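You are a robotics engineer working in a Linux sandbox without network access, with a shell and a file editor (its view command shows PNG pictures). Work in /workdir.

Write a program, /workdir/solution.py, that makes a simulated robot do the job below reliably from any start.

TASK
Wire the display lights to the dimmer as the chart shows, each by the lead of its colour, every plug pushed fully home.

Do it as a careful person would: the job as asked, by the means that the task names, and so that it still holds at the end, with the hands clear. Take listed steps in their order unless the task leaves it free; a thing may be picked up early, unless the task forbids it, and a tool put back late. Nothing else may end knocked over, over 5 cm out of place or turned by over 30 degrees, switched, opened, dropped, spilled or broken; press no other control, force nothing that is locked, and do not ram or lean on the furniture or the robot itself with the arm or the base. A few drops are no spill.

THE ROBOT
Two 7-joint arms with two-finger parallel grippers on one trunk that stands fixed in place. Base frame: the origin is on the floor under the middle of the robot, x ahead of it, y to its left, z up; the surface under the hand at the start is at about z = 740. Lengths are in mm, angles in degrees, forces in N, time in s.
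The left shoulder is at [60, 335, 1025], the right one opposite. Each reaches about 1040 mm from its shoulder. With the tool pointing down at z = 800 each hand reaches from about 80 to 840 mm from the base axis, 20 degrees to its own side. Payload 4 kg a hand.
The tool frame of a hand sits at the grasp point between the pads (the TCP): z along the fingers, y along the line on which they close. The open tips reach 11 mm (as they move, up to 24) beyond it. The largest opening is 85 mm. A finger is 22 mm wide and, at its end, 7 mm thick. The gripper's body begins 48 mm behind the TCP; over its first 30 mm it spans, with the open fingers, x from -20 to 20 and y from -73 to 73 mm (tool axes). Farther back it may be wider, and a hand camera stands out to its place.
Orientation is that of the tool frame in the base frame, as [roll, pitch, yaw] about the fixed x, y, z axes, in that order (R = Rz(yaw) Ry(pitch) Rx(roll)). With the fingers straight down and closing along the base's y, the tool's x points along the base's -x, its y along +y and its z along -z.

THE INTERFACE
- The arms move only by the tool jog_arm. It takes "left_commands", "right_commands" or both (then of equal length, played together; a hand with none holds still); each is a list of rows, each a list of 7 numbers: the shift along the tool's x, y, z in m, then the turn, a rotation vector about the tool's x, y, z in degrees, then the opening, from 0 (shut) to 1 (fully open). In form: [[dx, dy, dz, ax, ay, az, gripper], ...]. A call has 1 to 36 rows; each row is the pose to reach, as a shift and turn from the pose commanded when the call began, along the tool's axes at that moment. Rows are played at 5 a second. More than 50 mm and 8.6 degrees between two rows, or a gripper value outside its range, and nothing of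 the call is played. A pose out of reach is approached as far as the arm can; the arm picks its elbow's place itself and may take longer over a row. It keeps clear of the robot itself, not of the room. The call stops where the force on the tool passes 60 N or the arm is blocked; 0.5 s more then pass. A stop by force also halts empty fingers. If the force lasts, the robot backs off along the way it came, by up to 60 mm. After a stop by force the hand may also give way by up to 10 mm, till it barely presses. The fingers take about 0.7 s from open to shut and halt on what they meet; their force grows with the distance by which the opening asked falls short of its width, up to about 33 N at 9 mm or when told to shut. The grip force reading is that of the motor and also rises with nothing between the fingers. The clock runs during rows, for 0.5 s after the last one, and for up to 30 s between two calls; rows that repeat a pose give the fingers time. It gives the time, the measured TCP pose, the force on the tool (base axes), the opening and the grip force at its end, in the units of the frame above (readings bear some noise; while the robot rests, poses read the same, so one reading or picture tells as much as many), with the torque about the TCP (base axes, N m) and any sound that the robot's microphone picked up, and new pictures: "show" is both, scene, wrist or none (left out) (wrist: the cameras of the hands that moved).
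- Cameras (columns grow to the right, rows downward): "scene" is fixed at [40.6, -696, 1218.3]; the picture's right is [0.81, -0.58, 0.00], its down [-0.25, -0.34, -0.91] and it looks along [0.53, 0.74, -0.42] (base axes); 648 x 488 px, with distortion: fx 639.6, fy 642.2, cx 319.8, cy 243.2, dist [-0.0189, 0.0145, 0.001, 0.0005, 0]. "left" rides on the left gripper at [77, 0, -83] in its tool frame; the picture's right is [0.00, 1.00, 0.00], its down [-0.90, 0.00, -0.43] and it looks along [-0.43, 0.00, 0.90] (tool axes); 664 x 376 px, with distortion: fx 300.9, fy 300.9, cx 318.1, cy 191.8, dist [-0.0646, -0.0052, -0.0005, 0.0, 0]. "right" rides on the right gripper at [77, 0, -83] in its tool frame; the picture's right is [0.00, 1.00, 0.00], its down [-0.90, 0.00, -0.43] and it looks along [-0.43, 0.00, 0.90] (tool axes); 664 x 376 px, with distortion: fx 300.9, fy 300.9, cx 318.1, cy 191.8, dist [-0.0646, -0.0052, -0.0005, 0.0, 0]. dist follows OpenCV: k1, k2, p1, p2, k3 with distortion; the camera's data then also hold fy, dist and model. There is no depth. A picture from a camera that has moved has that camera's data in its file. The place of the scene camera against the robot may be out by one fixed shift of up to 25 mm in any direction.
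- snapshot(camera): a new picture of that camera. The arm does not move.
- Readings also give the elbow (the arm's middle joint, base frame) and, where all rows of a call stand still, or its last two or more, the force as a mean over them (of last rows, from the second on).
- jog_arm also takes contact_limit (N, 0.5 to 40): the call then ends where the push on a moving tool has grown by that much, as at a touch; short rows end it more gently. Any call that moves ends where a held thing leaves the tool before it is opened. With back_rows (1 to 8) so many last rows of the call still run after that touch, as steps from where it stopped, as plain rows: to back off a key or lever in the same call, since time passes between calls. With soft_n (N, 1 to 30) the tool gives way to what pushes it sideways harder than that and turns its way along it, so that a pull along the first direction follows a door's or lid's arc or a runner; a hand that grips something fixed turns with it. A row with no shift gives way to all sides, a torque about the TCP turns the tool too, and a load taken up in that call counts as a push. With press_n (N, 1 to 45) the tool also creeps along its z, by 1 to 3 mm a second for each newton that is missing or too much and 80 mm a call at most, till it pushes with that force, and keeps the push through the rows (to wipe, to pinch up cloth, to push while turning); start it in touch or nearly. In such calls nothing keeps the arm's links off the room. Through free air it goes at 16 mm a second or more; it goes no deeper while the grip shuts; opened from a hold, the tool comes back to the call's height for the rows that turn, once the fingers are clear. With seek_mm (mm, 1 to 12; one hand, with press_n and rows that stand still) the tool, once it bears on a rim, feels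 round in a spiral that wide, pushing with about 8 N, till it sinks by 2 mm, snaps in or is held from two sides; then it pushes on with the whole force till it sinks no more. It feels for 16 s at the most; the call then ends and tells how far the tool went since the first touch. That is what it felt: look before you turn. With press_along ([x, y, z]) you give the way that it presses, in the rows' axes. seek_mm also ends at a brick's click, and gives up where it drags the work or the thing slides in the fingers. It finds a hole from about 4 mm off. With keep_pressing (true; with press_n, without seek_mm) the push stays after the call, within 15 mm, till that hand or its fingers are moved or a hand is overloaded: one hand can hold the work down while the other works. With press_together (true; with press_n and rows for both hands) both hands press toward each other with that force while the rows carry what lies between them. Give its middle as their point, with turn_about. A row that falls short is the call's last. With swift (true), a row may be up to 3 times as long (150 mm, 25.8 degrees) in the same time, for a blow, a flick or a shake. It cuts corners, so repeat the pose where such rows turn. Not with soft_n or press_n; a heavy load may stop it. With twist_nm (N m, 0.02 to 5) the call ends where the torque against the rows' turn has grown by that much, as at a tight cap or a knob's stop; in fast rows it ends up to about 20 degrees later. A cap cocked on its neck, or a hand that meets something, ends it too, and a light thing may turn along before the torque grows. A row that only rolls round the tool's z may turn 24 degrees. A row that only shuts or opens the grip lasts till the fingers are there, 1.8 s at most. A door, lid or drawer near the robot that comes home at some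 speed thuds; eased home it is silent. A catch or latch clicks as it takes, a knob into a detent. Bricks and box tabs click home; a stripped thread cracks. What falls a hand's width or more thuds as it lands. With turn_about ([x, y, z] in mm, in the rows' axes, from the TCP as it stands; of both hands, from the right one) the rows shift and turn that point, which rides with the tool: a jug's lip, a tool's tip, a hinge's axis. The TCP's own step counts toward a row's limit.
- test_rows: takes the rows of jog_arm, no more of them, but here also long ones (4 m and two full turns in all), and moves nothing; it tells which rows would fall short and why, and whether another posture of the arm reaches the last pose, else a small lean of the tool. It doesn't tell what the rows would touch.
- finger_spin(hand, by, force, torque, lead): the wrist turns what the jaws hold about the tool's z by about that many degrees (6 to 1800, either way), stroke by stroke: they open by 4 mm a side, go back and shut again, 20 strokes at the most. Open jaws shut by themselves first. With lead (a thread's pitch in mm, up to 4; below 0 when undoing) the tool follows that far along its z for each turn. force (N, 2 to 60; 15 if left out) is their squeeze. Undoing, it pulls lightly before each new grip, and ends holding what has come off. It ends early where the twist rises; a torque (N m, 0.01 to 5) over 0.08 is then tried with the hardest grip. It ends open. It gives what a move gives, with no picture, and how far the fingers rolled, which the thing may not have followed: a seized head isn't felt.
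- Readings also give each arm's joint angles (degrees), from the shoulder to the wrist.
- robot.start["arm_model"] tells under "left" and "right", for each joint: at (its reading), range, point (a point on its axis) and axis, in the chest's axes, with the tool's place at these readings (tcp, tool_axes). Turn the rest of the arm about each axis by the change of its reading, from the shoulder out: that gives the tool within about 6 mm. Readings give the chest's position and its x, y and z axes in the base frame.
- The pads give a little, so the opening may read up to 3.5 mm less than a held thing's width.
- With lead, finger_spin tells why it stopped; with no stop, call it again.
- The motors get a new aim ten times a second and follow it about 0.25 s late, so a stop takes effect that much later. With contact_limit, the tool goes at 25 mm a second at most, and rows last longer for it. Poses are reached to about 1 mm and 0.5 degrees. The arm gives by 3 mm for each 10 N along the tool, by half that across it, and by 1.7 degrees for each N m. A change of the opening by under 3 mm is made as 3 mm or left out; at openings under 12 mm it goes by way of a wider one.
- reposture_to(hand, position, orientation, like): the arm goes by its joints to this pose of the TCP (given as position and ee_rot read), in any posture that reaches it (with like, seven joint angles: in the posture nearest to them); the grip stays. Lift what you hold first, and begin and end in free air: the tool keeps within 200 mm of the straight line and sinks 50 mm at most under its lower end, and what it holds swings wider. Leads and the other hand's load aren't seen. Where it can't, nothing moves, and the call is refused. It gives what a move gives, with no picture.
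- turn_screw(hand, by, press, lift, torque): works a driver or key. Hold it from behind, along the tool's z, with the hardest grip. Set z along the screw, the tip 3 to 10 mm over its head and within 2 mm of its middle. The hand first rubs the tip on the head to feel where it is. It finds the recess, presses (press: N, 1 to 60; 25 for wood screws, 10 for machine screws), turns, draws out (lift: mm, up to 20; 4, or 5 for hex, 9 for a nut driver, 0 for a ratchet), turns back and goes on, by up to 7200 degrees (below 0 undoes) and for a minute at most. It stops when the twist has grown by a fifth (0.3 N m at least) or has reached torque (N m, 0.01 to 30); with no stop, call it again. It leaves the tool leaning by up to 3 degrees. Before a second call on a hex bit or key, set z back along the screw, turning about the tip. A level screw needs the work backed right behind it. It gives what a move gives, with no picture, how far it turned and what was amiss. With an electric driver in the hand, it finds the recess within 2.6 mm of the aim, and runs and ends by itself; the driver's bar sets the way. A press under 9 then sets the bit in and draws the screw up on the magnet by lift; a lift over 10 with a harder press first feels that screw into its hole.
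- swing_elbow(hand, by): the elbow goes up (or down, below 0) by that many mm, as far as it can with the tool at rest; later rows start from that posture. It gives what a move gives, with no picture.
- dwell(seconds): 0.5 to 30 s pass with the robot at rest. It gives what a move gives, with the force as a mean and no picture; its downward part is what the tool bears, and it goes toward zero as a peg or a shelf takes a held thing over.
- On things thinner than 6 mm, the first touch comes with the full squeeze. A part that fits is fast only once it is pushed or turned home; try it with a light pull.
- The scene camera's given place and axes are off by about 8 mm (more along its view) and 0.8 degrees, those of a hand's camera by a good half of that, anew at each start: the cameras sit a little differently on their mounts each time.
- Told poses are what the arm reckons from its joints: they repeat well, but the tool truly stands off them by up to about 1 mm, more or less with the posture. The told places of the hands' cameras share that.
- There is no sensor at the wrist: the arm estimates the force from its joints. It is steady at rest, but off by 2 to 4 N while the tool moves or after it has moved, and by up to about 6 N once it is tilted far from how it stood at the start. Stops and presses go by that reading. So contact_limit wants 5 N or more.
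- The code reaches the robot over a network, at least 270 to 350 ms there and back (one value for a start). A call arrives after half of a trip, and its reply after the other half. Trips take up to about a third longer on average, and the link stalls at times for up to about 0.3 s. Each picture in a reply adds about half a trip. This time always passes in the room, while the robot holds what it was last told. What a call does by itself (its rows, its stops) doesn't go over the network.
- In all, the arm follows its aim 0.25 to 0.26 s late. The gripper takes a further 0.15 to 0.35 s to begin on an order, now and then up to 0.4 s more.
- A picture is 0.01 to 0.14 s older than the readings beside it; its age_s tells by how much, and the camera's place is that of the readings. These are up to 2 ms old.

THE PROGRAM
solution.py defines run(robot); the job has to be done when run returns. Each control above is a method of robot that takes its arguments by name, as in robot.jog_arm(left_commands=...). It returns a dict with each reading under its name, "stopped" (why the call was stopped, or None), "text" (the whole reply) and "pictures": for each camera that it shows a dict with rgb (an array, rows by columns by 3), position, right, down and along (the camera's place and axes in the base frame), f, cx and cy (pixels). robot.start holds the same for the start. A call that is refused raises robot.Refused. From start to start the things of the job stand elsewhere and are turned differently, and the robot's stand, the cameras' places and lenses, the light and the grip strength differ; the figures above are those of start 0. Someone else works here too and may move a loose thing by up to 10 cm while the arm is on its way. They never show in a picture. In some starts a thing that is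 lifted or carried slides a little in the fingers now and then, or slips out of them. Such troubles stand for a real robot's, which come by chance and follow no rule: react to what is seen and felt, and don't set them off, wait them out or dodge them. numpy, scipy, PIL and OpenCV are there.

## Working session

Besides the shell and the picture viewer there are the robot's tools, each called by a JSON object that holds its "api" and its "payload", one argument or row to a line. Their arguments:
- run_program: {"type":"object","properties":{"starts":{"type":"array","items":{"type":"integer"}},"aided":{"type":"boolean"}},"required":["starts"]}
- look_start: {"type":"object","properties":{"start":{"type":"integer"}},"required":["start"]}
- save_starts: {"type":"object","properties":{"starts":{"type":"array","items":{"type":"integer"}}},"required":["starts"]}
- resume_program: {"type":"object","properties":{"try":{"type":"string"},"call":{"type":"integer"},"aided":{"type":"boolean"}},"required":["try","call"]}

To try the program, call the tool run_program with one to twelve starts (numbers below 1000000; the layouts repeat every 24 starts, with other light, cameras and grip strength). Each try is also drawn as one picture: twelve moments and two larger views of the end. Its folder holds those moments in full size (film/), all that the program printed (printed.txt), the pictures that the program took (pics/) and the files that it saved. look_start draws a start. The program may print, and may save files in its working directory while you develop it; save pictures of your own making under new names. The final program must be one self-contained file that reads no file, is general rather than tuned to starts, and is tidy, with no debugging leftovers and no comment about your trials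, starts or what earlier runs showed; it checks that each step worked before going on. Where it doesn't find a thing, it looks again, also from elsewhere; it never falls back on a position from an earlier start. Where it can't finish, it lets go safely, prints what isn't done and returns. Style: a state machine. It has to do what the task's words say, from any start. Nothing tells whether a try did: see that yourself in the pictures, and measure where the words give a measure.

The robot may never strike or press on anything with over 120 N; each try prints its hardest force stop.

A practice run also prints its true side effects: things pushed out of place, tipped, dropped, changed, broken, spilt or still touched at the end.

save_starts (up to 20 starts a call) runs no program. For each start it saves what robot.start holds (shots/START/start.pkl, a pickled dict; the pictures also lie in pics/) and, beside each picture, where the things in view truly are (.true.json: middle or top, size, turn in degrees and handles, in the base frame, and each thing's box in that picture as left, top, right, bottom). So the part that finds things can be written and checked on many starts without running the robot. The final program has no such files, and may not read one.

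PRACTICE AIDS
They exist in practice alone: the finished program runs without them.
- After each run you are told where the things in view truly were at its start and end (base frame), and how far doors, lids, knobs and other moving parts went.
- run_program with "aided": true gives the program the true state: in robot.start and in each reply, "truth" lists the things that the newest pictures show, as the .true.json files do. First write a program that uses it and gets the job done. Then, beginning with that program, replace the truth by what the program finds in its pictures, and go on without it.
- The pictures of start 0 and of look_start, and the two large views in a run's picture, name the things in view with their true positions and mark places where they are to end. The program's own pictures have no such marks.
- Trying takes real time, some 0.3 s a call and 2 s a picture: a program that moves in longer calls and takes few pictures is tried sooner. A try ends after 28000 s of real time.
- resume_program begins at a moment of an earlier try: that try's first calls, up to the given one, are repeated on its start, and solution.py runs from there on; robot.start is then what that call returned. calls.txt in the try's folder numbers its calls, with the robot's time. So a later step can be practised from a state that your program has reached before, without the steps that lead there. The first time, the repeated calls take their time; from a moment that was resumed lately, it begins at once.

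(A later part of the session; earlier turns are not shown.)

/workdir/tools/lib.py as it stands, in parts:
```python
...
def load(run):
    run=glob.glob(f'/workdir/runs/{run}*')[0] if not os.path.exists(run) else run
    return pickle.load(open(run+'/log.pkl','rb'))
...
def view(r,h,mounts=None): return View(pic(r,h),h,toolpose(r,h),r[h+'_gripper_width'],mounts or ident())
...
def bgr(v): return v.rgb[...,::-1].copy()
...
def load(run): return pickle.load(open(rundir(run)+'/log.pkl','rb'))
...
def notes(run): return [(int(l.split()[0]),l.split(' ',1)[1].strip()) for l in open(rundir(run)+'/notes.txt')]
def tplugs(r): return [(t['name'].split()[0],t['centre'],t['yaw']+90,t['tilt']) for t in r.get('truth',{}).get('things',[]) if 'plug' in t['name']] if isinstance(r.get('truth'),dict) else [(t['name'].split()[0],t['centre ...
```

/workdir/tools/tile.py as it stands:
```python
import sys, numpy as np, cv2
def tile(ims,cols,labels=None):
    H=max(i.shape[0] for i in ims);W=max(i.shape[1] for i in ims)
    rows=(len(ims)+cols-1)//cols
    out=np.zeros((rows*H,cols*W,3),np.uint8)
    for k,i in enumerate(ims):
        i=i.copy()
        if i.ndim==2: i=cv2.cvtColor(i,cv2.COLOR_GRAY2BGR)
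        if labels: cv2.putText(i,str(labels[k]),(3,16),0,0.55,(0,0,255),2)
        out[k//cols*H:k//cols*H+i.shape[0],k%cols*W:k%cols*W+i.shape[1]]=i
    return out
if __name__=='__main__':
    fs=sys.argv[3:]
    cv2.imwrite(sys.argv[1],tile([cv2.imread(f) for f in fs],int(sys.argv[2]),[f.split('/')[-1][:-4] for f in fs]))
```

View /workdir/view/a.png

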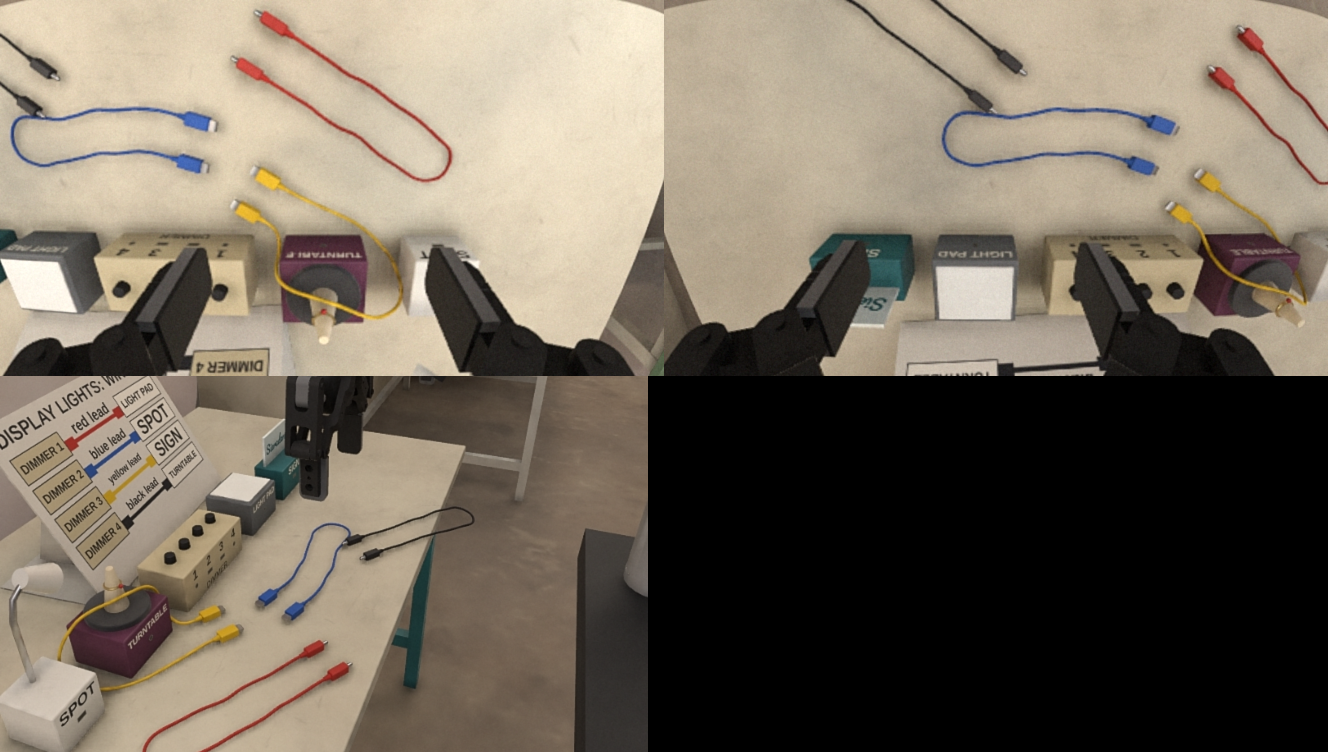

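{"api": "run_program", "payload": {
  "starts": [0,1,2,3,4,5,6,7,9,10,11,21],
  "aided": true
}}

```text
start 0: the program ran to its end; ended at 601 s after 190 calls; force stops 0; side effects: none; picture: runs/013_start0/film.png
truly, at the start (base frame, mm): red lead middle [337.0, 130.0, 743.0]; red plug middle [349.0, -14.0, 746.0], turned -165.0 degrees; red plug middle [399.0, 0.0, 746.0], turned -165.0 degrees; blue lead middle [486.0, -126.0, 743.0]; blue plug middle [441.0, 6.0, 746.0], turned 18.0 degrees; blue plug middle [491.0, 21.0, 746.0], turned 18.0 degrees; yellow lead middle [456.0, 229.0, 743.0]; yellow plug middle [441.0, 85.0, 746.0], turned -176.0 degrees; yellow plug middle [493.0, 89.0, 746.0], turned -176.0 degrees; black lead middle [342.0, -224.0, 743.0]; black plug middle [305.0, -84.0, 746.0], turned 4.0 degrees; black plug middle [357.0, -80.0, 746.0], turned 4.0 degrees; wiring chart middle [826.0, 101.0, 873.0], turned -82.0 degrees
truly, at the end (base frame, mm): red lead middle [417.0, -56.0, 752.0]; red plug middle [546.0, -180.0, 770.0], turned -90.0 degrees; red plug middle [546.0, 60.0, 770.0], turned -89.0 degrees; blue lead middle [429.0, 156.0, 752.0]; blue plug middle [546.0, 320.0, 770.0], turned -90.0 degrees; blue plug middle [546.0, 20.0, 770.0], turned -91.0 degrees; yellow lead middle [432.0, -164.0, 761.0]; yellow plug middle [546.0, -320.0, 770.0], turned -91.0 degrees; yellow plug middle [545.0, -21.0, 770.0], turned -86.0 degrees; black lead middle [432.0, 13.0, 756.0]; black plug middle [546.0, 179.0, 770.0], turned -88.0 degrees; black plug middle [545.0, -60.0, 769.0], turned -90.0 degrees
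{'measure_sockets': 1, 'read_chart': 1, 'survey': 14, 'lay_down': 5, 'inspect': 1}

start 1: the program ran to its end; ended at 1021 s after 310 calls; force stops 1, the hardest at 65 N; side effects: none; picture: runs/013_start1/film.png
truly, at the start (base frame, mm): red lead middle [438.0, 207.0, 743.0]; red plug middle [456.0, 63.0, 746.0], turned -163.0 degrees; red plug middle [506.0, 79.0, 746.0], turned -163.0 degrees; blue lead middle [546.0, -288.0, 743.0]; blue plug middle [549.0, -142.0, 746.0], turned -14.0 degrees; blue plug middle [599.0, -155.0, 746.0], turned -14.0 degrees; yellow lead middle [528.0, 190.0, 743.0]; yellow plug middle [572.0, 52.0, 746.0], turned -152.0 degrees; yellow plug middle [618.0, 76.0, 746.0], turned -152.0 degrees; black lead middle [458.0, -371.0, 743.0]; black plug middle [455.0, -224.0, 746.0], turned -8.0 degrees; black plug middle [504.0, -237.0, 746.0], turned -17.0 degrees; wiring chart middle [882.0, 67.0, 873.0], turned -93.0 degrees
truly, at the end (base frame, mm): red lead middle [517.0, -59.0, 751.0]; red plug middle [646.0, -180.0, 770.0], turned -90.0 degrees; red plug middle [646.0, 60.0, 770.0], turned -90.0 degrees; blue lead middle [528.0, 169.0, 751.0]; blue plug middle [646.0, 319.0, 769.0], turned -90.0 degrees; blue plug middle [646.0, 20.0, 770.0], turned -91.0 degrees; yellow lead middle [525.0, -168.0, 751.0]; yellow plug middle [646.0, -320.0, 770.0], turned -91.0 degrees; yellow plug middle [646.0, -21.0, 770.0], turned -89.0 degrees; black lead middle [548.0, 33.0, 764.0]; black plug middle [646.0, -60.0, 770.0], turned -90.0 degrees; black plug middle [646.0, 180.0, 770.0], turned -90.0 degrees
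{'measure_sockets': 1, 'read_chart': 1, 'survey': 30, 'lay_down': 6, 'give_up_grasp': 14, 'inspect': 2, 'reseat': 1}

start 2: the program ran to its end; ended at 750 s after 231 calls; force stops 0; side effects: none; picture: runs/013_start2/film.png
truly, at the start (base frame, mm): red lead middle [299.0, 303.0, 742.0]; red plug middle [324.0, 161.0, 746.0], turned -159.0 degrees; red plug middle [373.0, 179.0, 746.0], turned -159.0 degrees; blue lead middle [456.0, -70.0, 743.0]; blue plug middle [416.0, 69.0, 746.0], turned 6.0 degrees; blue plug middle [468.0, 74.0, 746.0], turned 6.0 degrees; yellow lead middle [526.0, 368.0, 743.0]; yellow plug middle [479.0, 231.0, 746.0], turned 171.0 degrees; yellow plug middle [530.0, 223.0, 746.0], turned 171.0 degrees; black lead middle [420.0, -225.0, 743.0]; black plug middle [348.0, -100.0, 746.0], turned 19.0 degrees; black plug middle [397.0, -83.0, 746.0], turned 19.0 degrees; wiring chart middle [789.0, 167.0, 873.0], turned -87.0 degrees
truly, at the end (base frame, mm): red lead middle [416.0, -11.0, 754.0]; red plug middle [546.0, -130.0, 770.0], turned -90.0 degrees; red plug middle [546.0, 110.0, 770.0], turned -89.0 degrees; blue lead middle [427.0, 232.0, 754.0]; blue plug middle [546.0, 370.0, 770.0], turned -90.0 degrees; blue plug middle [545.0, 70.0, 770.0], turned -89.0 degrees; yellow lead middle [426.0, -115.0, 752.0]; yellow plug middle [546.0, -269.0, 770.0], turned -92.0 degrees; yellow plug middle [546.0, 30.0, 770.0], turned -90.0 degrees; black lead middle [417.0, 108.0, 752.0]; black plug middle [546.0, 230.0, 770.0], turned -89.0 degrees; black plug middle [546.0, -10.0, 770.0], turned -90.0 degrees
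{'measure_sockets': 1, 'read_chart': 1, 'survey': 18, 'withdraw': 1, 'lay_down': 2, 'give_up_grasp': 6, 'inspect': 2, 'reseat': 1}

start 3: the program ran to its end; ended at 735 s after 223 calls; force stops 0; side effects: none; picture: runs/013_start3/film.png
truly, at the start (base frame, mm): red lead middle [608.0, 409.0, 743.0]; red plug middle [552.0, 275.0, 746.0], turned 167.0 degrees; red plug middle [603.0, 264.0, 746.0], turned 167.0 degrees; blue lead middle [641.0, -24.0, 743.0]; blue plug middle [560.0, 89.0, 746.0], turned 34.0 degrees; blue plug middle [603.0, 119.0, 746.0], turned 34.0 degrees; yellow lead middle [663.0, 322.0, 743.0]; yellow plug middle [614.0, 187.0, 746.0], turned 169.0 degrees; yellow plug middle [665.0, 177.0, 746.0], turned 169.0 degrees; black lead middle [423.0, -77.0, 738.0]; black plug middle [490.0, 51.0, 746.0], turned -38.0 degrees; black plug middle [531.0, 19.0, 746.0], turned -38.0 degrees
truly, at the end (base frame, mm): red lead middle [569.0, 26.0, 751.0]; red plug middle [696.0, -80.0, 770.0], turned -90.0 degrees; red plug middle [696.0, 159.0, 770.0], turned -88.0 degrees; blue lead middle [578.0, 258.0, 750.0]; blue plug middle [696.0, 419.0, 770.0], turned -89.0 degrees; blue plug middle [696.0, 120.0, 770.0], turned -91.0 degrees; yellow lead middle [576.0, -63.0, 754.0]; yellow plug middle [696.0, -220.0, 770.0], turned -90.0 degrees; yellow plug middle [696.0, 79.0, 771.0], turned -90.0 degrees; black lead middle [575.0, 128.0, 762.0]; black plug middle [696.0, 280.0, 770.0], turned -90.0 degrees; black plug middle [696.0, 39.0, 770.0], turned -89.0 degrees
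{'measure_sockets': 1, 'read_chart': 1, 'survey': 16, 'give_up_grasp': 3, 'lay_down': 2, 'inspect': 3, 'reseat': 2, 'roll': 1}

start 4: the program ran to its end; ended at 651 s after 204 calls; force stops 0; side effects: none; picture: runs/013_start4/film.png
truly, at the start (base frame, mm): red lead middle [413.0, 56.0, 743.0]; red plug middle [449.0, -84.0, 746.0], turned -155.0 degrees; red plug middle [496.0, -62.0, 746.0], turned -155.0 degrees; blue lead middle [610.0, -187.0, 743.0]; blue plug middle [573.0, -48.0, 746.0], turned 5.0 degrees; blue plug middle [625.0, -44.0, 746.0], turned 5.0 degrees; yellow lead middle [546.0, 162.0, 743.0]; yellow plug middle [573.0, 20.0, 746.0], turned -159.0 degrees; yellow plug middle [622.0, 39.0, 746.0], turned -159.0 degrees; black lead middle [457.0, -292.0, 743.0]; black plug middle [418.0, -153.0, 746.0], turned 5.0 degrees; black plug middle [470.0, -148.0, 746.0], turned 5.0 degrees
truly, at the end (base frame, mm): red lead middle [517.0, -107.0, 754.0]; red plug middle [646.0, -230.0, 770.0], turned -90.0 degrees; red plug middle [646.0, 10.0, 770.0], turned -90.0 degrees; blue lead middle [527.0, 117.0, 752.0]; blue plug middle [646.0, 269.0, 770.0], turned -90.0 degrees; blue plug middle [646.0, -30.0, 770.0], turned -90.0 degrees; yellow lead middle [526.0, -219.0, 751.0]; yellow plug middle [646.0, -370.0, 770.0], turned -91.0 degrees; yellow plug middle [646.0, -71.0, 770.0], turned -89.0 degrees; black lead middle [550.0, -55.0, 760.0]; black plug middle [646.0, 130.0, 770.0], turned -90.0 degrees; black plug middle [645.0, -111.0, 770.0], turned -87.0 degrees
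{'measure_sockets': 1, 'read_chart': 1, 'survey': 15, 'lay_down': 4, 'give_up_grasp': 1, 'inspect': 2, 'reseat': 1}

start 5: the program ran to its end; ended at 563 s after 172 calls; force stops 0; side effects: none; picture: runs/013_start5/film.png
truly, at the start (base frame, mm): red lead middle [378.0, 291.0, 743.0]; red plug middle [365.0, 146.0, 746.0], turned -175.0 degrees; red plug middle [417.0, 151.0, 746.0], turned -175.0 degrees; blue lead middle [491.0, -174.0, 743.0]; blue plug middle [464.0, -31.0, 746.0], turned 1.0 degrees; blue plug middle [516.0, -33.0, 746.0], turned 1.0 degrees; yellow lead middle [523.0, 201.0, 743.0]; yellow plug middle [443.0, 81.0, 746.0], turned 157.0 degrees; yellow plug middle [491.0, 60.0, 746.0], turned 157.0 degrees; black lead middle [532.0, -259.0, 743.0]; black plug middle [501.0, -117.0, 746.0], turned 0.0 degrees; black plug middle [553.0, -117.0, 746.0], turned 2.0 degrees; wiring chart middle [874.0, -55.0, 873.0], turned -84.0 degrees
truly, at the end (base frame, mm): red lead middle [474.0, 18.0, 752.0]; red plug middle [596.0, -130.0, 770.0], turned -91.0 degrees; red plug middle [596.0, 110.0, 770.0], turned -90.0 degrees; blue lead middle [501.0, 175.0, 754.0]; blue plug middle [596.0, 369.0, 770.0], turned -88.0 degrees; blue plug middle [596.0, 69.0, 770.0], turned -88.0 degrees; yellow lead middle [516.0, -76.0, 760.0]; yellow plug middle [596.0, 29.0, 770.0], turned -88.0 degrees; yellow plug middle [596.0, -270.0, 770.0], turned -91.0 degrees; black lead middle [475.0, 81.0, 752.0]; black plug middle [596.0, 230.0, 770.0], turned -90.0 degrees; black plug middle [596.0, -10.0, 770.0], turned -90.0 degrees
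{'measure_sockets': 1, 'read_chart': 1, 'survey': 13, 'lay_down': 3, 'give_up_grasp': 1, 'inspect': 1}

start 6: the program ran to its end; ended at 671 s after 206 calls; force stops 0; side effects: none; picture: runs/013_start6/film.png
truly, at the start (base frame, mm): red lead middle [601.0, 351.0, 743.0]; red plug middle [604.0, 206.0, 746.0], turned -168.0 degrees; red plug middle [655.0, 216.0, 746.0], turned -168.0 degrees; blue lead middle [658.0, -236.0, 743.0]; blue plug middle [595.0, -111.0, 746.0], turned 20.0 degrees; blue plug middle [643.0, -88.0, 746.0], turned 15.0 degrees; yellow lead middle [661.0, 235.0, 743.0]; yellow plug middle [614.0, 102.0, 746.0], turned 166.0 degrees; yellow plug middle [664.0, 90.0, 746.0], turned 166.0 degrees; black lead middle [590.0, -275.0, 743.0]; black plug middle [497.0, -163.0, 746.0], turned 31.0 degrees; black plug middle [543.0, -138.0, 746.0], turned 29.0 degrees
truly, at the end (base frame, mm): red lead middle [589.0, 29.0, 755.0]; red plug middle [696.0, -130.0, 770.0], turned -92.0 degrees; red plug middle [696.0, 110.0, 770.0], turned -90.0 degrees; blue lead middle [619.0, 164.0, 762.0]; blue plug middle [696.0, 369.0, 770.0], turned -90.0 degrees; blue plug middle [696.0, 70.0, 770.0], turned -89.0 degrees; yellow lead middle [584.0, -92.0, 752.0]; yellow plug middle [696.0, -270.0, 770.0], turned -91.0 degrees; yellow plug middle [696.0, 30.0, 770.0], turned -91.0 degrees; black lead middle [575.0, 95.0, 751.0]; black plug middle [696.0, 230.0, 769.0], turned -90.0 degrees; black plug middle [696.0, -10.0, 770.0], turned -90.0 degrees
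{'measure_sockets': 1, 'read_chart': 1, 'survey': 15, 'lay_down': 4, 'inspect': 3, 'reseat': 2}

start 7: the program ran to its end; ended at 534 s after 156 calls; force stops 0; side effects: none; picture: runs/013_start7/film.png
truly, at the start (base frame, mm): red lead middle [434.0, 156.0, 740.0]; red plug middle [497.0, 26.0, 746.0], turned -144.0 degrees; red plug middle [539.0, 56.0, 746.0], turned -144.0 degrees; blue lead middle [555.0, -249.0, 743.0]; blue plug middle [598.0, -112.0, 746.0], turned -28.0 degrees; blue plug middle [644.0, -136.0, 746.0], turned -28.0 degrees; yellow lead middle [628.0, 266.0, 743.0]; yellow plug middle [597.0, 124.0, 746.0], turned 178.0 degrees; yellow plug middle [649.0, 123.0, 746.0], turned 178.0 degrees; black lead middle [629.0, -171.0, 744.0]; black plug middle [570.0, -43.0, 746.0], turned 15.0 degrees; black plug middle [620.0, -29.0, 746.0], turned 15.0 degrees
truly, at the end (base frame, mm): red lead middle [568.0, -45.0, 752.0]; red plug middle [696.0, -180.0, 770.0], turned -90.0 degrees; red plug middle [696.0, 60.0, 770.0], turned -91.0 degrees; blue lead middle [621.0, 114.0, 760.0]; blue plug middle [696.0, 319.0, 770.0], turned -89.0 degrees; blue plug middle [696.0, 20.0, 770.0], turned -89.0 degrees; yellow lead middle [609.0, -156.0, 752.0]; yellow plug middle [696.0, -320.0, 770.0], turned -90.0 degrees; yellow plug middle [696.0, -20.0, 770.0], turned -90.0 degrees; black lead middle [567.0, 73.0, 751.0]; black plug middle [696.0, 180.0, 770.0], turned -90.0 degrees; black plug middle [696.0, -60.0, 770.0], turned -91.0 degrees
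{'measure_sockets': 1, 'read_chart': 1, 'survey': 11, 'lay_down': 2, 'inspect': 1}

start 9: the program ran to its end; ended at 656 s after 202 calls; force stops 0; side effects: none; picture: runs/013_start9/film.png
truly, at the start (base frame, mm): red lead middle [440.0, 154.0, 742.0]; red plug middle [479.0, 15.0, 746.0], turned -154.0 degrees; red plug middle [526.0, 38.0, 746.0], turned -154.0 degrees; blue lead middle [649.0, -160.0, 743.0]; blue plug middle [573.0, -43.0, 746.0], turned 32.0 degrees; blue plug middle [617.0, -16.0, 746.0], turned 32.0 degrees; yellow lead middle [606.0, 245.0, 743.0]; yellow plug middle [565.0, 106.0, 746.0], turned 174.0 degrees; yellow plug middle [616.0, 100.0, 746.0], turned 174.0 degrees; black lead middle [519.0, -211.0, 743.0]; black plug middle [458.0, -80.0, 746.0], turned 15.0 degrees; black plug middle [508.0, -66.0, 746.0], turned 15.0 degrees
truly, at the end (base frame, mm): red lead middle [581.0, -73.0, 757.0]; red plug middle [696.0, -230.0, 770.0], turned -90.0 degrees; red plug middle [696.0, 10.0, 770.0], turned -91.0 degrees; blue lead middle [576.0, 119.0, 752.0]; blue plug middle [696.0, 269.0, 770.0], turned -89.0 degrees; blue plug middle [696.0, -30.0, 770.0], turned -91.0 degrees; yellow lead middle [577.0, -216.0, 751.0]; yellow plug middle [696.0, -370.0, 770.0], turned -90.0 degrees; yellow plug middle [696.0, -71.0, 770.0], turned -90.0 degrees; black lead middle [581.0, -21.0, 758.0]; black plug middle [695.0, 129.0, 770.0], turned -88.0 degrees; black plug middle [696.0, -111.0, 770.0], turned -89.0 degrees
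{'measure_sockets': 1, 'read_chart': 1, 'survey': 16, 'lay_down': 3, 'give_up_grasp': 4, 'inspect': 1}

start 10: the program ran to its end; ended at 649 s after 195 calls; force stops 0; side effects: none; picture: runs/013_start10/film.png
truly, at the start (base frame, mm): red lead middle [501.0, 102.0, 743.0]; red plug middle [415.0, -14.0, 746.0], turned 155.0 degrees; red plug middle [462.0, -37.0, 746.0], turned 154.0 degrees; blue lead middle [500.0, -395.0, 743.0]; blue plug middle [485.0, -251.0, 746.0], turned -4.0 degrees; blue plug middle [537.0, -255.0, 746.0], turned -4.0 degrees; yellow lead middle [465.0, 150.0, 744.0]; yellow plug middle [524.0, 17.0, 746.0], turned -148.0 degrees; yellow plug middle [565.0, 47.0, 746.0], turned -143.0 degrees; black lead middle [383.0, -334.0, 743.0]; black plug middle [351.0, -193.0, 746.0], turned 3.0 degrees; black plug middle [403.0, -191.0, 746.0], turned 3.0 degrees
truly, at the end (base frame, mm): red lead middle [500.0, -142.0, 755.0]; red plug middle [596.0, -40.0, 769.0], turned -90.0 degrees; red plug middle [596.0, -280.0, 770.0], turned -91.0 degrees; blue lead middle [493.0, 32.0, 752.0]; blue plug middle [596.0, 219.0, 770.0], turned -89.0 degrees; blue plug middle [596.0, -80.0, 770.0], turned -89.0 degrees; yellow lead middle [480.0, -261.0, 749.0]; yellow plug middle [596.0, -420.0, 770.0], turned -91.0 degrees; yellow plug middle [596.0, -120.0, 770.0], turned -90.0 degrees; black lead middle [467.0, -43.0, 752.0]; black plug middle [596.0, 80.0, 770.0], turned -90.0 degrees; black plug middle [596.0, -160.0, 770.0], turned -90.0 degrees
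{'measure_sockets': 1, 'read_chart': 1, 'survey': 15, 'withdraw': 1, 'lay_down': 3, 'give_up_grasp': 3, 'inspect': 1}

start 11: the program ran to its end; ended at 507 s after 150 calls; force stops 0; side effects: none; picture: runs/013_start11/film.png
truly, at the start (base frame, mm): red lead middle [463.0, 202.0, 743.0]; red plug middle [482.0, 59.0, 746.0], turned -162.0 degrees; red plug middle [532.0, 75.0, 746.0], turned -162.0 degrees; blue lead middle [509.0, -162.0, 743.0]; blue plug middle [511.0, -18.0, 746.0], turned -17.0 degrees; blue plug middle [562.0, -29.0, 746.0], turned -15.0 degrees; yellow lead middle [612.0, 173.0, 743.0]; yellow plug middle [582.0, 31.0, 746.0], turned 179.0 degrees; yellow plug middle [634.0, 30.0, 746.0], turned 179.0 degrees; black lead middle [398.0, -259.0, 742.0]; black plug middle [447.0, -119.0, 746.0], turned -30.0 degrees; black plug middle [518.0, -173.0, 747.0], turned -47.0 degrees
truly, at the end (base frame, mm): red lead middle [523.0, -46.0, 753.0]; red plug middle [646.0, -180.0, 770.0], turned -91.0 degrees; red plug middle [646.0, 60.0, 770.0], turned -90.0 degrees; blue lead middle [529.0, 172.0, 752.0]; blue plug middle [646.0, 319.0, 770.0], turned -90.0 degrees; blue plug middle [646.0, 20.0, 770.0], turned -90.0 degrees; yellow lead middle [526.0, -171.0, 752.0]; yellow plug middle [646.0, -320.0, 770.0], turned -90.0 degrees; yellow plug middle [646.0, -21.0, 769.0], turned -88.0 degrees; black lead middle [567.0, 14.0, 758.0]; black plug middle [646.0, -60.0, 770.0], turned -90.0 degrees; black plug middle [646.0, 180.0, 770.0], turned -89.0 degrees
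{'measure_sockets': 1, 'read_chart': 1, 'survey': 10, 'lay_down': 1, 'inspect': 1}

start 21: the program ran to its end; ended at 774 s after 232 calls; force stops 0; side effects: none; picture: runs/013_start21/film.png
truly, at the start (base frame, mm): red lead middle [563.0, 134.0, 743.0]; red plug middle [465.0, 28.0, 746.0], turned 148.0 degrees; red plug middle [509.0, 0.0, 746.0], turned 148.0 degrees; blue lead middle [579.0, -211.0, 743.0]; blue plug middle [564.0, -64.0, 746.0], turned -17.0 degrees; blue plug middle [613.0, -79.0, 746.0], turned -17.0 degrees; yellow lead middle [723.0, 96.0, 779.0]; yellow plug middle [632.0, 13.0, 746.0], turned 147.0 degrees; yellow plug middle [676.0, -15.0, 746.0], turned 147.0 degrees; black lead middle [433.0, -372.0, 740.0]; black plug middle [499.0, -243.0, 746.0], turned -37.0 degrees; black plug middle [540.0, -274.0, 746.0], turned -37.0 degrees
truly, at the end (base frame, mm): red lead middle [573.0, -134.0, 752.0]; red plug middle [696.0, -280.0, 770.0], turned -90.0 degrees; red plug middle [696.0, -40.0, 770.0], turned -91.0 degrees; blue lead middle [578.0, 56.0, 755.0]; blue plug middle [696.0, 219.0, 770.0], turned -89.0 degrees; blue plug middle [695.0, -79.0, 770.0], turned -95.0 degrees; yellow lead middle [608.0, -227.0, 766.0]; yellow plug middle [696.0, -420.0, 770.0], turned -91.0 degrees; yellow plug middle [696.0, -120.0, 770.0], turned -90.0 degrees; black lead middle [593.0, -70.0, 765.0]; black plug middle [696.0, 80.0, 770.0], turned -90.0 degrees; black plug middle [696.0, -160.0, 770.0], turned -90.0 degrees
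{'measure_sockets': 1, 'read_chart': 1, 'survey': 16, 'lay_down': 7, 'withdraw': 2, 'inspect': 1}
```

```bash
cd /workdir && cp solution.py old/sol_013.py; grep -v STATE runs/013_start1/notes.txt | cut -c1-170 | sed -n 1,200p
```

```text
19 row [659.2   0.  740. ] -0.05 [('f', 319.3, 4), ('r', 179.4, 5), ('r', 59.4, 7), ('f', 19.4, 6), ('f', -20.5, 6), ('r', -60.5, 8), ('r', -180.3, 6), ('f', -320.1, 3)]
20 chart 0.93 {'red': [60, -180], 'blue': [20, 320], 'yellow': [-20, -320], 'black': [-60, 180]}
21 plugs red 506,77,-74 0.84 red 457,61,-73 0.82 blu 599,-154,77 0.85 blu 549,-142,76 0.85 yel 617,75,-64 0.88 yel 572,51,-61 0.86 bla 456,-224,81 0.89 bla 504,-237,74 0.
21 move right blue [ 600. -155.] 77 arc 0.0 shift -4.0 lean 0.0 about 0.0 pin 0 trod 0 direct True 20
23 seen 7 [([599.2, -155.2, 746.0], 75.6, 0.92)]
25 grip arc 0.0 shift -4.0 lean 0.0 pin 0 trod 0 direct True short 1.1
26 gripped 16.0
31 pushed 28.0 gap -0.2 off [ 0.2  0.7 -0.5] ['snap'] stopped in row 16 (right hand) [-2.4, 0.1, 0.1]
34 plugs red 506,77,-74 0.83 red 457,60,-73 0.82 blu 471,-93,107 0.81 yel 617,74,-64 0.87 yel 572,50,-62 0.87 bla 456,-224,82 0.89 bla 505,-237,73 0.88
34 move right yellow [573.  51.] -63 arc 0.0 shift -4.0 lean 0.0 about 0.0 pin 0 trod 0 direct True -320
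36 seen 7 [([570.4, 52.8, 746.0], -61.7, 0.93)]
38 grip arc 0.0 shift -4.0 lean 0.0 pin 0 trod 0 direct True short 0.2
39 gripped 16.0
44 pushed 28.0 gap -0.3 off [0.3 0.4 0.1] ['snap'] stopped in row 16 (right hand) [-2.1, 0.5, 1.4]
47 plugs red 507,69,-73 0.78 red 473,40,-70 0.77 blu 468,-93,111 0.77 yel 506,117,73 0.83 bla 505,-237,74 0.90 bla 456,-225,81 0.88
47 move left yellow [506. 118.] 74 arc 0.0 shift -4.0 lean 0.0 about 0.0 pin 0 trod 49 direct True -20
49 seen 7 [([505.1, 116.5, 746.0], 72.1, 0.86)]
51 grip arc 0.0 shift 4.0 lean 0.0 pin 0 trod 54 direct False short -0.4
52 gripped 16.0
53 lay 16.0 None
53 place [519.  20. 746.] 72
58 plugs red 507,67,-72 0.84 red 473,41,-70 0.81 blu 470,-92,107 0.78 yel 535,49,57 0.83 bla 504,-238,74 0.89 bla 456,-224,82 0.86
58 move left yellow [535.  50.] 57 arc 0.0 shift -4.0 lean 0.0 about 0.0 pin 0 trod 10 direct True -20
60 seen 7 [([534.0, 48.9, 746.0], 57.4, 0.89)]
62 grip arc 0.0 shift -4.0 lean 0.0 pin 0 trod 10 direct True short 2.0
63 gripped 16.0
68 pushed 28.0 gap 0.4 off [-0.4 -0.4  0.3] ['snap'] stopped in row 15 (left hand): [-2.3, 2.2, -2.7]
71 plugs red 507,66,-74 0.83 red 473,40,-71 0.82 blu 470,-97,109 0.73 bla 456,-224,82 0.88 bla 505,-237,74 0.87
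71 move left red [508.  67.] -75 arc 0.0 shift -4.0 lean 0.0 about 0.0 pin 0 trod 0 direct True 60
73 seen 7 [([506.2, 69.4, 746.0], -73.9, 0.86)]
75 grip arc 0.0 shift -4.0 lean 0.0 pin 0 trod 0 direct True short 0.3
76 gripped 12.2
81 pushed 28.0 gap 0.4 off [-0.4  0.2  0. ] ['snap'] stopped in row 15 (left hand): [-3.8, 2.3, -0.9]
84 plugs red 480,6,-45 0.85 blu 469,-97,110 0.75 bla 504,-238,74 0.89 bla 456,-224,82 0.87
84 move right red [480.   7.] -45 arc 0.0 shift -4.0 lean 0.0 about 0.0 pin 0 trod 0 direct True -180
86 seen 7 [([478.6, 8.7, 746.0], -43.5, 0.92)]
88 grip arc 0.0 shift -4.0 lean 0.0 pin 0 trod 0 direct True short 0.1
89 gripped 12.2
94 pushed 28.0 gap -0.7 off [ 0.7  0.4 -0.2] ['snap'] stopped in row 16 (right hand) [-0.8, 0.2, 1.6]
97 plugs blu 466,-91,106 0.69 bla 504,-238,74 0.88 bla 456,-224,82 0.87
97 move right black [ 505. -238.] 75 arc 0.0 shift -4.0 lean 0.0 about 0.0 pin 0 trod 11 direct True -60
99 seen 7 [([504.1, -236.9, 746.0], 74.8, 0.95)]
101 grip arc 0.0 shift -4.0 lean 0.0 pin 0 trod 1 direct True short 0.2
102 gripped 12.2
107 pushed 28.0 gap -0.9 off [0.9 0.8 0.1] ['snap'] stopped in row 16 (right hand) [-0.9, -0.9, 1.7]
110 plugs blu 467,-91,106 0.73 bla 365,-157,-89 0.72
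110 move left black [ 366. -158.] -89 arc 0.0 shift -4.0 lean 0.0 about 0.0 pin 0 trod 38 direct True 180
112 seen 0 []
112 give up None
114 plugs blu 466,-91,102 0.74
114 move left blue [467. -91.] 103 arc 0.0 shift 12.0 lean 0.0 about 0.0 pin 0 trod 15 direct False 320
116 seen 1 [([466.4, -92.5, 746.0], -71.4, 0.66)]
116 move left blue [466. -92.] -71 arc 0.0 shift -18.0 lean 0.0 about 0.0 pin 0 trod 44 direct False 320
118 seen 7 [([466.1, -89.8, 746.0], 111.2, 0.81)]
118 move right blue [466. -90.] 111 arc 0.0 shift 18.0 lean 0.0 about 0.0 pin 0 trod 10 direct False 320
121 seen 5 [([467.1, -91.9, 746.0], 110.4, 0.77)]
123 grip arc 0.0 shift 18.0 lean 0.0 pin 0 trod 52 direct False short 0.7
124 gripped 16.0
125 lay 16.0 None
125 place [499. -40. 746.] 61
130 plugs blu 497,-39,67 0.81
130 move left blue [498. -39.] 67 arc 0.0 shift -4.0 lean 0.0 about 0.0 pin 0 trod 0 direct True 320
132 seen 6 [([497.0, -38.4, 746.0], 67.9, 0.91)]
134 grip arc 0.0 shift -4.0 lean 0.0 pin 0 trod 0 direct True short 0.8
135 gripped 16.0
136 lost 0.0 stopped in row 3 (left hand): the held thing left the tool; the commanded pose is now the measured one
139 plugs blu 491,-21,76 0.76
139 move left blue [491. -21.] 76 arc 0.0 shift -9.0 lean 0.0 about 0.0 pin 0 trod 25 direct True 320
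141 seen 5 [([489.7, -24.1, 746.0], 74.8, 0.85)]
143 grip arc 0.0 shift -4.0 lean 0.0 pin 0 trod 26 direct True short -0.1
144 gripped 16.0
149 pushed 28.0 gap -0.2 off [ 0.2  0.3 -0.4] ['snap'] stopped in row 15 (left hand): [-3.8, 2.3, -0.7]
152 plugs 
152 move left black [ 418. -129.] -162 arc 300.0 shift 0.0 lean 0.0 about 0.0 pin 0 trod 0 direct False 180
155 seen 5 [([419.3, -132.8, 742.2], -154.0, 0.5)]
157 grip arc 280.0 shift 0.0 lean 0.0 pin 0 trod 0 direct False short -0.4
158 gripped 1.9
159 give up None
162 plugs bla 320,-116,74 0.67
162 move left black [ 320. -116.] 75 arc 0.0 shift -4.0 lean 0.0 about 0.0 pin 0 trod 0 direct True 180
164 seen 0 []
164 give up None
166 plugs 
166 move left black [ 424. -126.] -162 arc 306.0 shift 0.0 lean 0.0 about 0.0 pin 0 trod 0 direct False 180
169 seen 5 [([425.2, -130.8, 742.2], -150.0, 0.5)]
171 grip arc 306.0 shift 0.0 lean 0.0 pin 0 trod 0 direct False short 0.2
172 gripped 1.9
173 give up None
175 plugs bla 366,-153,-89 0.70
175 move left black [ 366. -154.] -89 arc 0.0 shift -9.0 lean 0.0 about 0.0 pin 0 trod 40 direct True 180
177 seen 0 []
177 give up None
179 plugs 
179 move left black [ 451. -114.] -162 arc 336.0 shift 0.0 lean 0.0 about 0.0 pin 0 trod 48 direct False 180
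182 seen 5 [([451.2, -115.6, 742.2], -158.0, 0.5)]
184 grip arc 336.0 shift 0.0 lean 0.0 pin 0 trod 76 direct False short 2.1
185 gripped 2.3
186 lay 2.3 None
186 place [439.  60. 746.] -108
191 plugs 
191 move left black [410.  12.] 174 arc 288.0 shift 0.0 lean 0.0 about 0.0 pin 0 trod 0 direct False 180
194 seen 5 [([408.7, 3.0, 742.2], 174.0, 0.5)]
196 grip arc 278.0 shift 0.0 lean 0.0 pin 0 trod 0 direct False short 0.5
197 gripped 1.9
198 give up None
201 plugs bla 321,-119,-91 0.69
201 move left black [ 322. -119.] -91 arc 0.0 shift -9.0 lean 0.0 about 0.0 pin 0 trod 0 direct True 180
203 seen 0 []
203 give up None
205 plugs 
205 move left black [371.  -0.] -90 arc 234.0 shift 0.0 lean 0.0 about 0.0 pin 0 trod 0 direct False 180
207 seen 2 [([376.8, 9.6, 742.2], -50.0, 0.5)]
207 move left black [369.  20.] -62 arc 254.0 shift 0.0 lean 0.0 about 0.0 pin 0 trod 0 direct False 180
208 seen 5 [([367.5, 18.9, 742.2], -46.0, 0.5)]
210 grip arc 254.0 shift 0.0 lean 0.0 pin 0 trod 0 direct False short 0.1
211 gripped 1.9
212 give up None
214 plugs bla 365,-162,-89 0.71
214 move left black [ 365. -163.] -90 arc 0.0 shift 18.0 lean 0.0 about 0.0 pin 0 trod 0 direct False 180
216 seen 0 []
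216 give up None
218 plugs 
218 move left black [434.  10.] -174 arc 312.0 shift 0.0 lean 0.0 about 0.0 pin 0 trod 0 direct False 180
221 seen 5 [([434.7, 1.1, 742.2], -174.0, 0.5)]
223 grip arc 302.0 shift 0.0 lean 0.0 pin 0 trod 0 direct False short -0.3
224 gripped 1.9
225 give up None
228 plugs bla 321,-112,77 0.70
228 move right black [ 321. -112.] 77 arc 0.0 shift 18.0 lean 0.0 about 0.0 pin 0 trod 43 direct False 180
230 seen 0 []
230 give up None
232 plugs 
232 move right black [371.   3.] -90 arc 240.0 shift 0.0 lean 0.0 about 0.0 pin 0 trod 31 direct False 180
234 seen 2 [([370.3, 12.7, 742.2], -50.0, 0.5)]
234 move right black [370.  13.] -50 arc 250.0 shift 0.0 lean 0.0 about 0.0 pin 0 trod 0 direct False 180
235 seen 5 [([369.5, 12.1, 742.2], -34.0, 0.5)]
237 grip arc 230.0 shift 0.0 lean 0.0 pin 0 trod 0 direct False short -0.6
238 gripped 2.3
239 lay 2.3 stopped in row 1 (right hand): the force on the tool changed by as much as was asked; the commanded pose now lies on the row's line, as far along as the tool 
239 place [459.  60. 746.] -76
244 plugs 
244 move left black [371. 186.] 90 arc 108.0 shift 0.0 lean 0.0 about 0.0 pin 0 trod 0 direct False 180
246 seen 0 []
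246 give up None
248 plugs bla 363,79,-77 0.72
248 move left black [364.  79.] -77 arc 0.0 shift -4.0 lean 0.0 about 0.0 pin 0 trod 4 direct True 180
250 seen 0 []
250 give up None
252 plugs 
252 move right black [413.  28.] 162 arc 288.0 shift 0.0 lean 0.0 about 0.0 pin 0 trod 0 direct False 180
255 seen 5 [([416.8, 38.3, 742.2], 162.0, 0.5)]
257 grip arc 268.0 shift 0.0 lean 0.0 pin 0 trod 0 direct False short 0.8
258 gripped 2.3
259 lay 2.3 None
259 place [ 479. -160.  746.] 121
264 plugs bla 584,-126,72 0.91
264 move left black [ 584. -127.] 72 arc 0.0 shift -4.0 lean 0.0 about 0.0 pin 0 trod 0 direct True 180
266 seen 7 [([583.9, -126.7, 746.0], 71.2, 0.92)]
268 grip arc 0.0 shift -4.0 lean 0.0 pin 0 trod 0 direct True short -0.1
269 gripped 12.2
274 pushed 28.0 gap -0.0 off [ 0.  -0.1 -0.4] ['snap'] stopped in row 15 (left hand): [-2.7, 0.5, -1.9]
277 inspect blue True -1.0
277 inspect black True -1.0
278 inspect red True -0.7
278 inspect blue True -1.1
281 inspect yellow True -0.8
281 inspect red True -0.6
282 inspect black True None
282 inspect yellow True -0.6
286 grip arc 0.0 shift -4.0 lean 0.0 pin 0 trod 0 direct True short -0.5
287 gripped 0.0
288 give up None
290 plugs bla 395,-215,-116 0.86
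290 move left black [ 396. -215.] -116 arc 0.0 shift -4.0 lean 0.0 about 0.0 pin 0 trod 0 direct True -60
292 seen 7 [([395.2, -213.9, 746.0], -115.6, 0.91)]
294 grip arc 0.0 shift -4.0 lean 0.0 pin 0 trod 0 direct True short -0.7
295 gripped 12.2
300 pushed 28.0 gap -0.6 off [ 0.6 -0.   0.1] ['snap'] stopped in row 15 (left hand): [-5.1, 1.7, -0.1]
303 inspect blue True -0.6
303 inspect black True -1.0
304 inspect red True -0.8
304 inspect blue True -0.7
307 inspect yellow True -0.8
307 inspect red True -0.8
308 inspect black True -1.2
308 inspect yellow True -0.3
```

```bash
cd /workdir && cat > tools/stops.py <<'E'
from lib import *
for run in sys.argv[1:]:
    L=load(run); N=notes(run)
    for i,r in enumerate(L):
        s=r.get('stopped')
        st=[t for k,t in N if k<i and t.startswith('STATE')]
        if s and not (st[-1]=='STATE push' and 'as much as was asked' in s):
            print(run,i,st[-1][6:],s[:110],r['left_force'],r['right_force'])
E
python tools/stops.py $(ls runs | grep ^013) | cut -c1-220; cat > /tmp/a.py <<'E'
exec(open('/workdir/tools/lib.py').read())
L=load('013_start1')
ims=[];lab=[]
for i,h in ((97,'right'),(110,'right'),(112,'left'),(152,'right'),(162,'right'),(191,'right'),(244,'left'),(264,'right')):
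    ims.append(bgr(view(L[i],h))[:300]); lab.append(i)
    print(i,[p for p in tplugs(L[i]) if p[0]=='black'])
cv2.imwrite('view/a.png',tile(ims,2,lab))
E
python /tmp/a.py
```

```text
013_start0 104 lay_down stopped in row 5 (right hand): the force on the tool changed by as much as was asked; the commanded pose now l [-0.8, -0.1, -1.8] [4.6, 2.6, 0.8]
013_start0 142 lay_down stopped in row 4 (right hand): the force on the tool changed by as much as was asked; the commanded pose now l [0.3, -0.3, -1.1] [2.8, 1.5, -0.1]
013_start0 154 lay_down stopped in row 2 (right hand): the force on the tool changed by as much as was asked; the commanded pose now l [1.7, 0.4, -2.5] [3.9, 2.9, -0.1]
013_start1 136 lift stopped in row 3 (left hand): the held thing left the tool; the commanded pose is now the measured one [-1.0, 1.0, -1.7] [-0.4, -0.4, 1.5]
013_start1 187 lay_down stopped in row 5 (left hand): the force on the tool changed by as much as was asked; the commanded pose now li [3.3, -3.1, -4.1] [0.9, -0.5, 1.1]
013_start1 190 release stopped in row 6 (left hand): the force on the tool passed its limit at 65 N (the readings are from after the  [8.5, -7.5, -16.9] [0.2, 0.2, 1.8]
013_start1 239 lift stopped in row 1 (right hand): the force on the tool changed by as much as was asked; the commanded pose now l [-0.6, 0.6, -1.7] [5.9, -0.6, 1.6]
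013_start1 240 lay_down stopped in row 5 (right hand): the force on the tool changed by as much as was asked; the commanded pose now l [0.2, 0.9, -0.9] [5.9, -2.8, 0.7]
013_start10 72 search stopped in row 7 (left hand): the force on the tool changed by as much as was asked; the commanded pose now li [0.7, 2.4, -2.7] [-0.6, -1.9, -0.6]
013_start10 73 search stopped in row 4 (left hand): it sank and bears again, or is held from two sides; the commanded pose is now th [0.1, 0.0, 1.3] [-0.3, -2.0, -0.8]
013_start10 139 grip stopped in row 6 (left hand): the force on the tool changed by as much as was asked; the commanded pose now li [0.3, -0.6, 1.2] [-0.2, -0.7, -0.5]
013_start10 145 grip stopped in row 6 (right hand): the force on the tool changed by as much as was asked; the commanded pose now l [0.7, -0.7, 0.9] [-0.5, -0.8, 1.0]
013_start2 59 search stopped in row 6 (left hand): the force on the tool changed by as much as was asked; the commanded pose now li [-2.4, 1.9, -0.4] [-0.1, 0.5, -0.8]
013_start2 60 search stopped in row 4 (left hand): it sank and bears again, or is held from two sides; the commanded pose is now th [-0.3, 0.4, -0.7] [-0.1, 1.2, -0.1]
013_start2 76 search stopped in row 8 (left hand): the force on the tool changed by as much as was asked; the commanded pose now li [-1.4, -1.2, 0.1] [-0.6, 0.0, -0.3]
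013_start2 77 search stopped in row 4 (left hand): it sank and bears again, or is held from two sides; the commanded pose is now th [-3.5, 2.1, 1.3] [-0.3, -0.1, -0.6]
013_start2 136 grip stopped in row 5 (left hand): the force on the tool changed by as much as was asked; the commanded pose now li [-0.4, 0.0, 3.3] [-0.1, 0.2, -0.4]
013_start2 142 grip stopped in row 6 (right hand): the force on the tool changed by as much as was asked; the commanded pose now l [-0.4, -0.5, 0.7] [0.2, -0.4, 1.6]
013_start2 167 lay_down stopped in row 3 (left hand): the force on the tool changed by as much as was asked; the commanded pose now li [4.1, -2.4, 0.0] [-1.0, 0.6, -1.0]
013_start21 91 lift stopped in row 3 (right hand): the force on the tool changed by as much as was asked; the commanded pose now l [-1.5, -1.7, 0.8] [3.3, -0.2, -3.1]
013_start21 92 lay_down stopped in row 1 (right hand): the force on the tool changed by as much as was asked; the commanded pose now l [-2.4, -0.4, -1.6] [-1.9, 0.6, 0.1]
013_start21 93 lay_down stopped in row 12 (right hand): the force on the tool changed by as much as was asked; the commanded pose now  [-2.2, -0.1, -2.6] [-1.1, -0.1, 0.2]
013_start21 118 push stopped in row 22 (right hand): the arm was blocked; the commanded pose is now the measured one [-1.6, -0.3, -0.9] [-7.0, -0.1, 2.9]
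013_start21 120 search stopped in row 8 (right hand): the force on the tool changed by as much as was asked; the commanded pose now l [0.1, -1.0, -0.4] [-0.7, 0.1, -1.0]
013_start21 170 lay_down stopped in row 17 (right hand): the force on the tool changed by as much as was asked; the commanded pose now  [1.1, -3.4, -1.4] [0.2, -0.1, 3.2]
013_start3 66 grip stopped in row 5 (left hand): the force on the tool changed by as much as was asked; the commanded pose now li [-0.5, -1.1, 3.0] [1.0, 0.4, 0.8]
013_start3 140 lay_down stopped in row 4 (left hand): the force on the tool changed by as much as was asked; the commanded pose now li [6.4, -2.3, -1.4] [0.3, 0.5, 0.8]
013_start4 126 lay_down stopped in row 8 (left hand): the force on the tool changed by as much as was asked; the commanded pose now li [5.0, 3.0, -0.7] [1.5, 0.0, -0.7]
013_start4 129 release stopped in row 6 (left hand): the arm was blocked; the commanded pose is now the measured one [10.5, 0.7, -8.8] [0.6, 0.2, -0.7]
013_start4 137 carry stopped in row 6 (right hand): the force on the tool changed by as much as was asked; the commanded pose now l [1.2, 1.2, -0.9] [3.0, 5.0, -3.1]
013_start4 162 carry stopped in row 4 (right hand): the force on the tool changed by as much as was asked; the commanded pose now l [0.3, 0.9, -0.1] [4.4, 7.6, -3.3]
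013_start4 163 lay_down stopped in row 1 (right hand): the force on the tool changed by as much as was asked; the commanded pose now l [0.0, 0.8, 0.0] [4.6, 9.9, -3.4]
013_start9 112 grip stopped in row 6 (left hand): the force on the tool changed by as much as was asked; the commanded pose now li [0.4, -2.2, 0.2] [-1.4, 2.0, 0.2]
013_start9 152 lift stopped in row 4 (right hand): the force on the tool changed by as much as was asked; the commanded pose now l [-0.7, 1.3, -0.1] [4.1, 1.6, -2.4]
013_start9 153 lay_down stopped in row 1 (right hand): the force on the tool changed by as much as was asked; the commanded pose now l [0.0, 1.5, 0.2] [4.8, 4.2, -4.2]
97 [('black', [456.0, -224.0, 746.0], 83.0, 90), ('black', [504.0, -237.0, 746.0], 74.0, 90)]
110 [('black', [363.0, -137.0, 503.0], 112.0, 2), ('black', [646.0, -60.0, 770.0], 0.0, 90)]
112 [('black', [363.0, -137.0, 503.0], 112.0, 2), ('black', [646.0, -60.0, 770.0], 0.0, 90)]
152 [('black', [365.0, -131.0, 506.0], 108.0, 2), ('black', [646.0, -60.0, 770.0], 1.0, 90)]
162 [('black', [363.0, -128.0, 506.0], 106.0, 1), ('black', [646.0, -60.0, 770.0], 1.0, 90)]
191 [('black', [366.0, 24.0, 504.0], 79.0, 2), ('black', [645.0, -61.0, 769.0], 2.0, 92)]
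244 [('black', [355.0, 76.0, 519.0], 83.0, 1), ('black', [645.0, -59.0, 770.0], -3.0, 91)]
264 [('black', [416.0, -222.0, 746.0], 141.0, 90), ('black', [584.0, -125.0, 747.0], 72.0, 88)]
```

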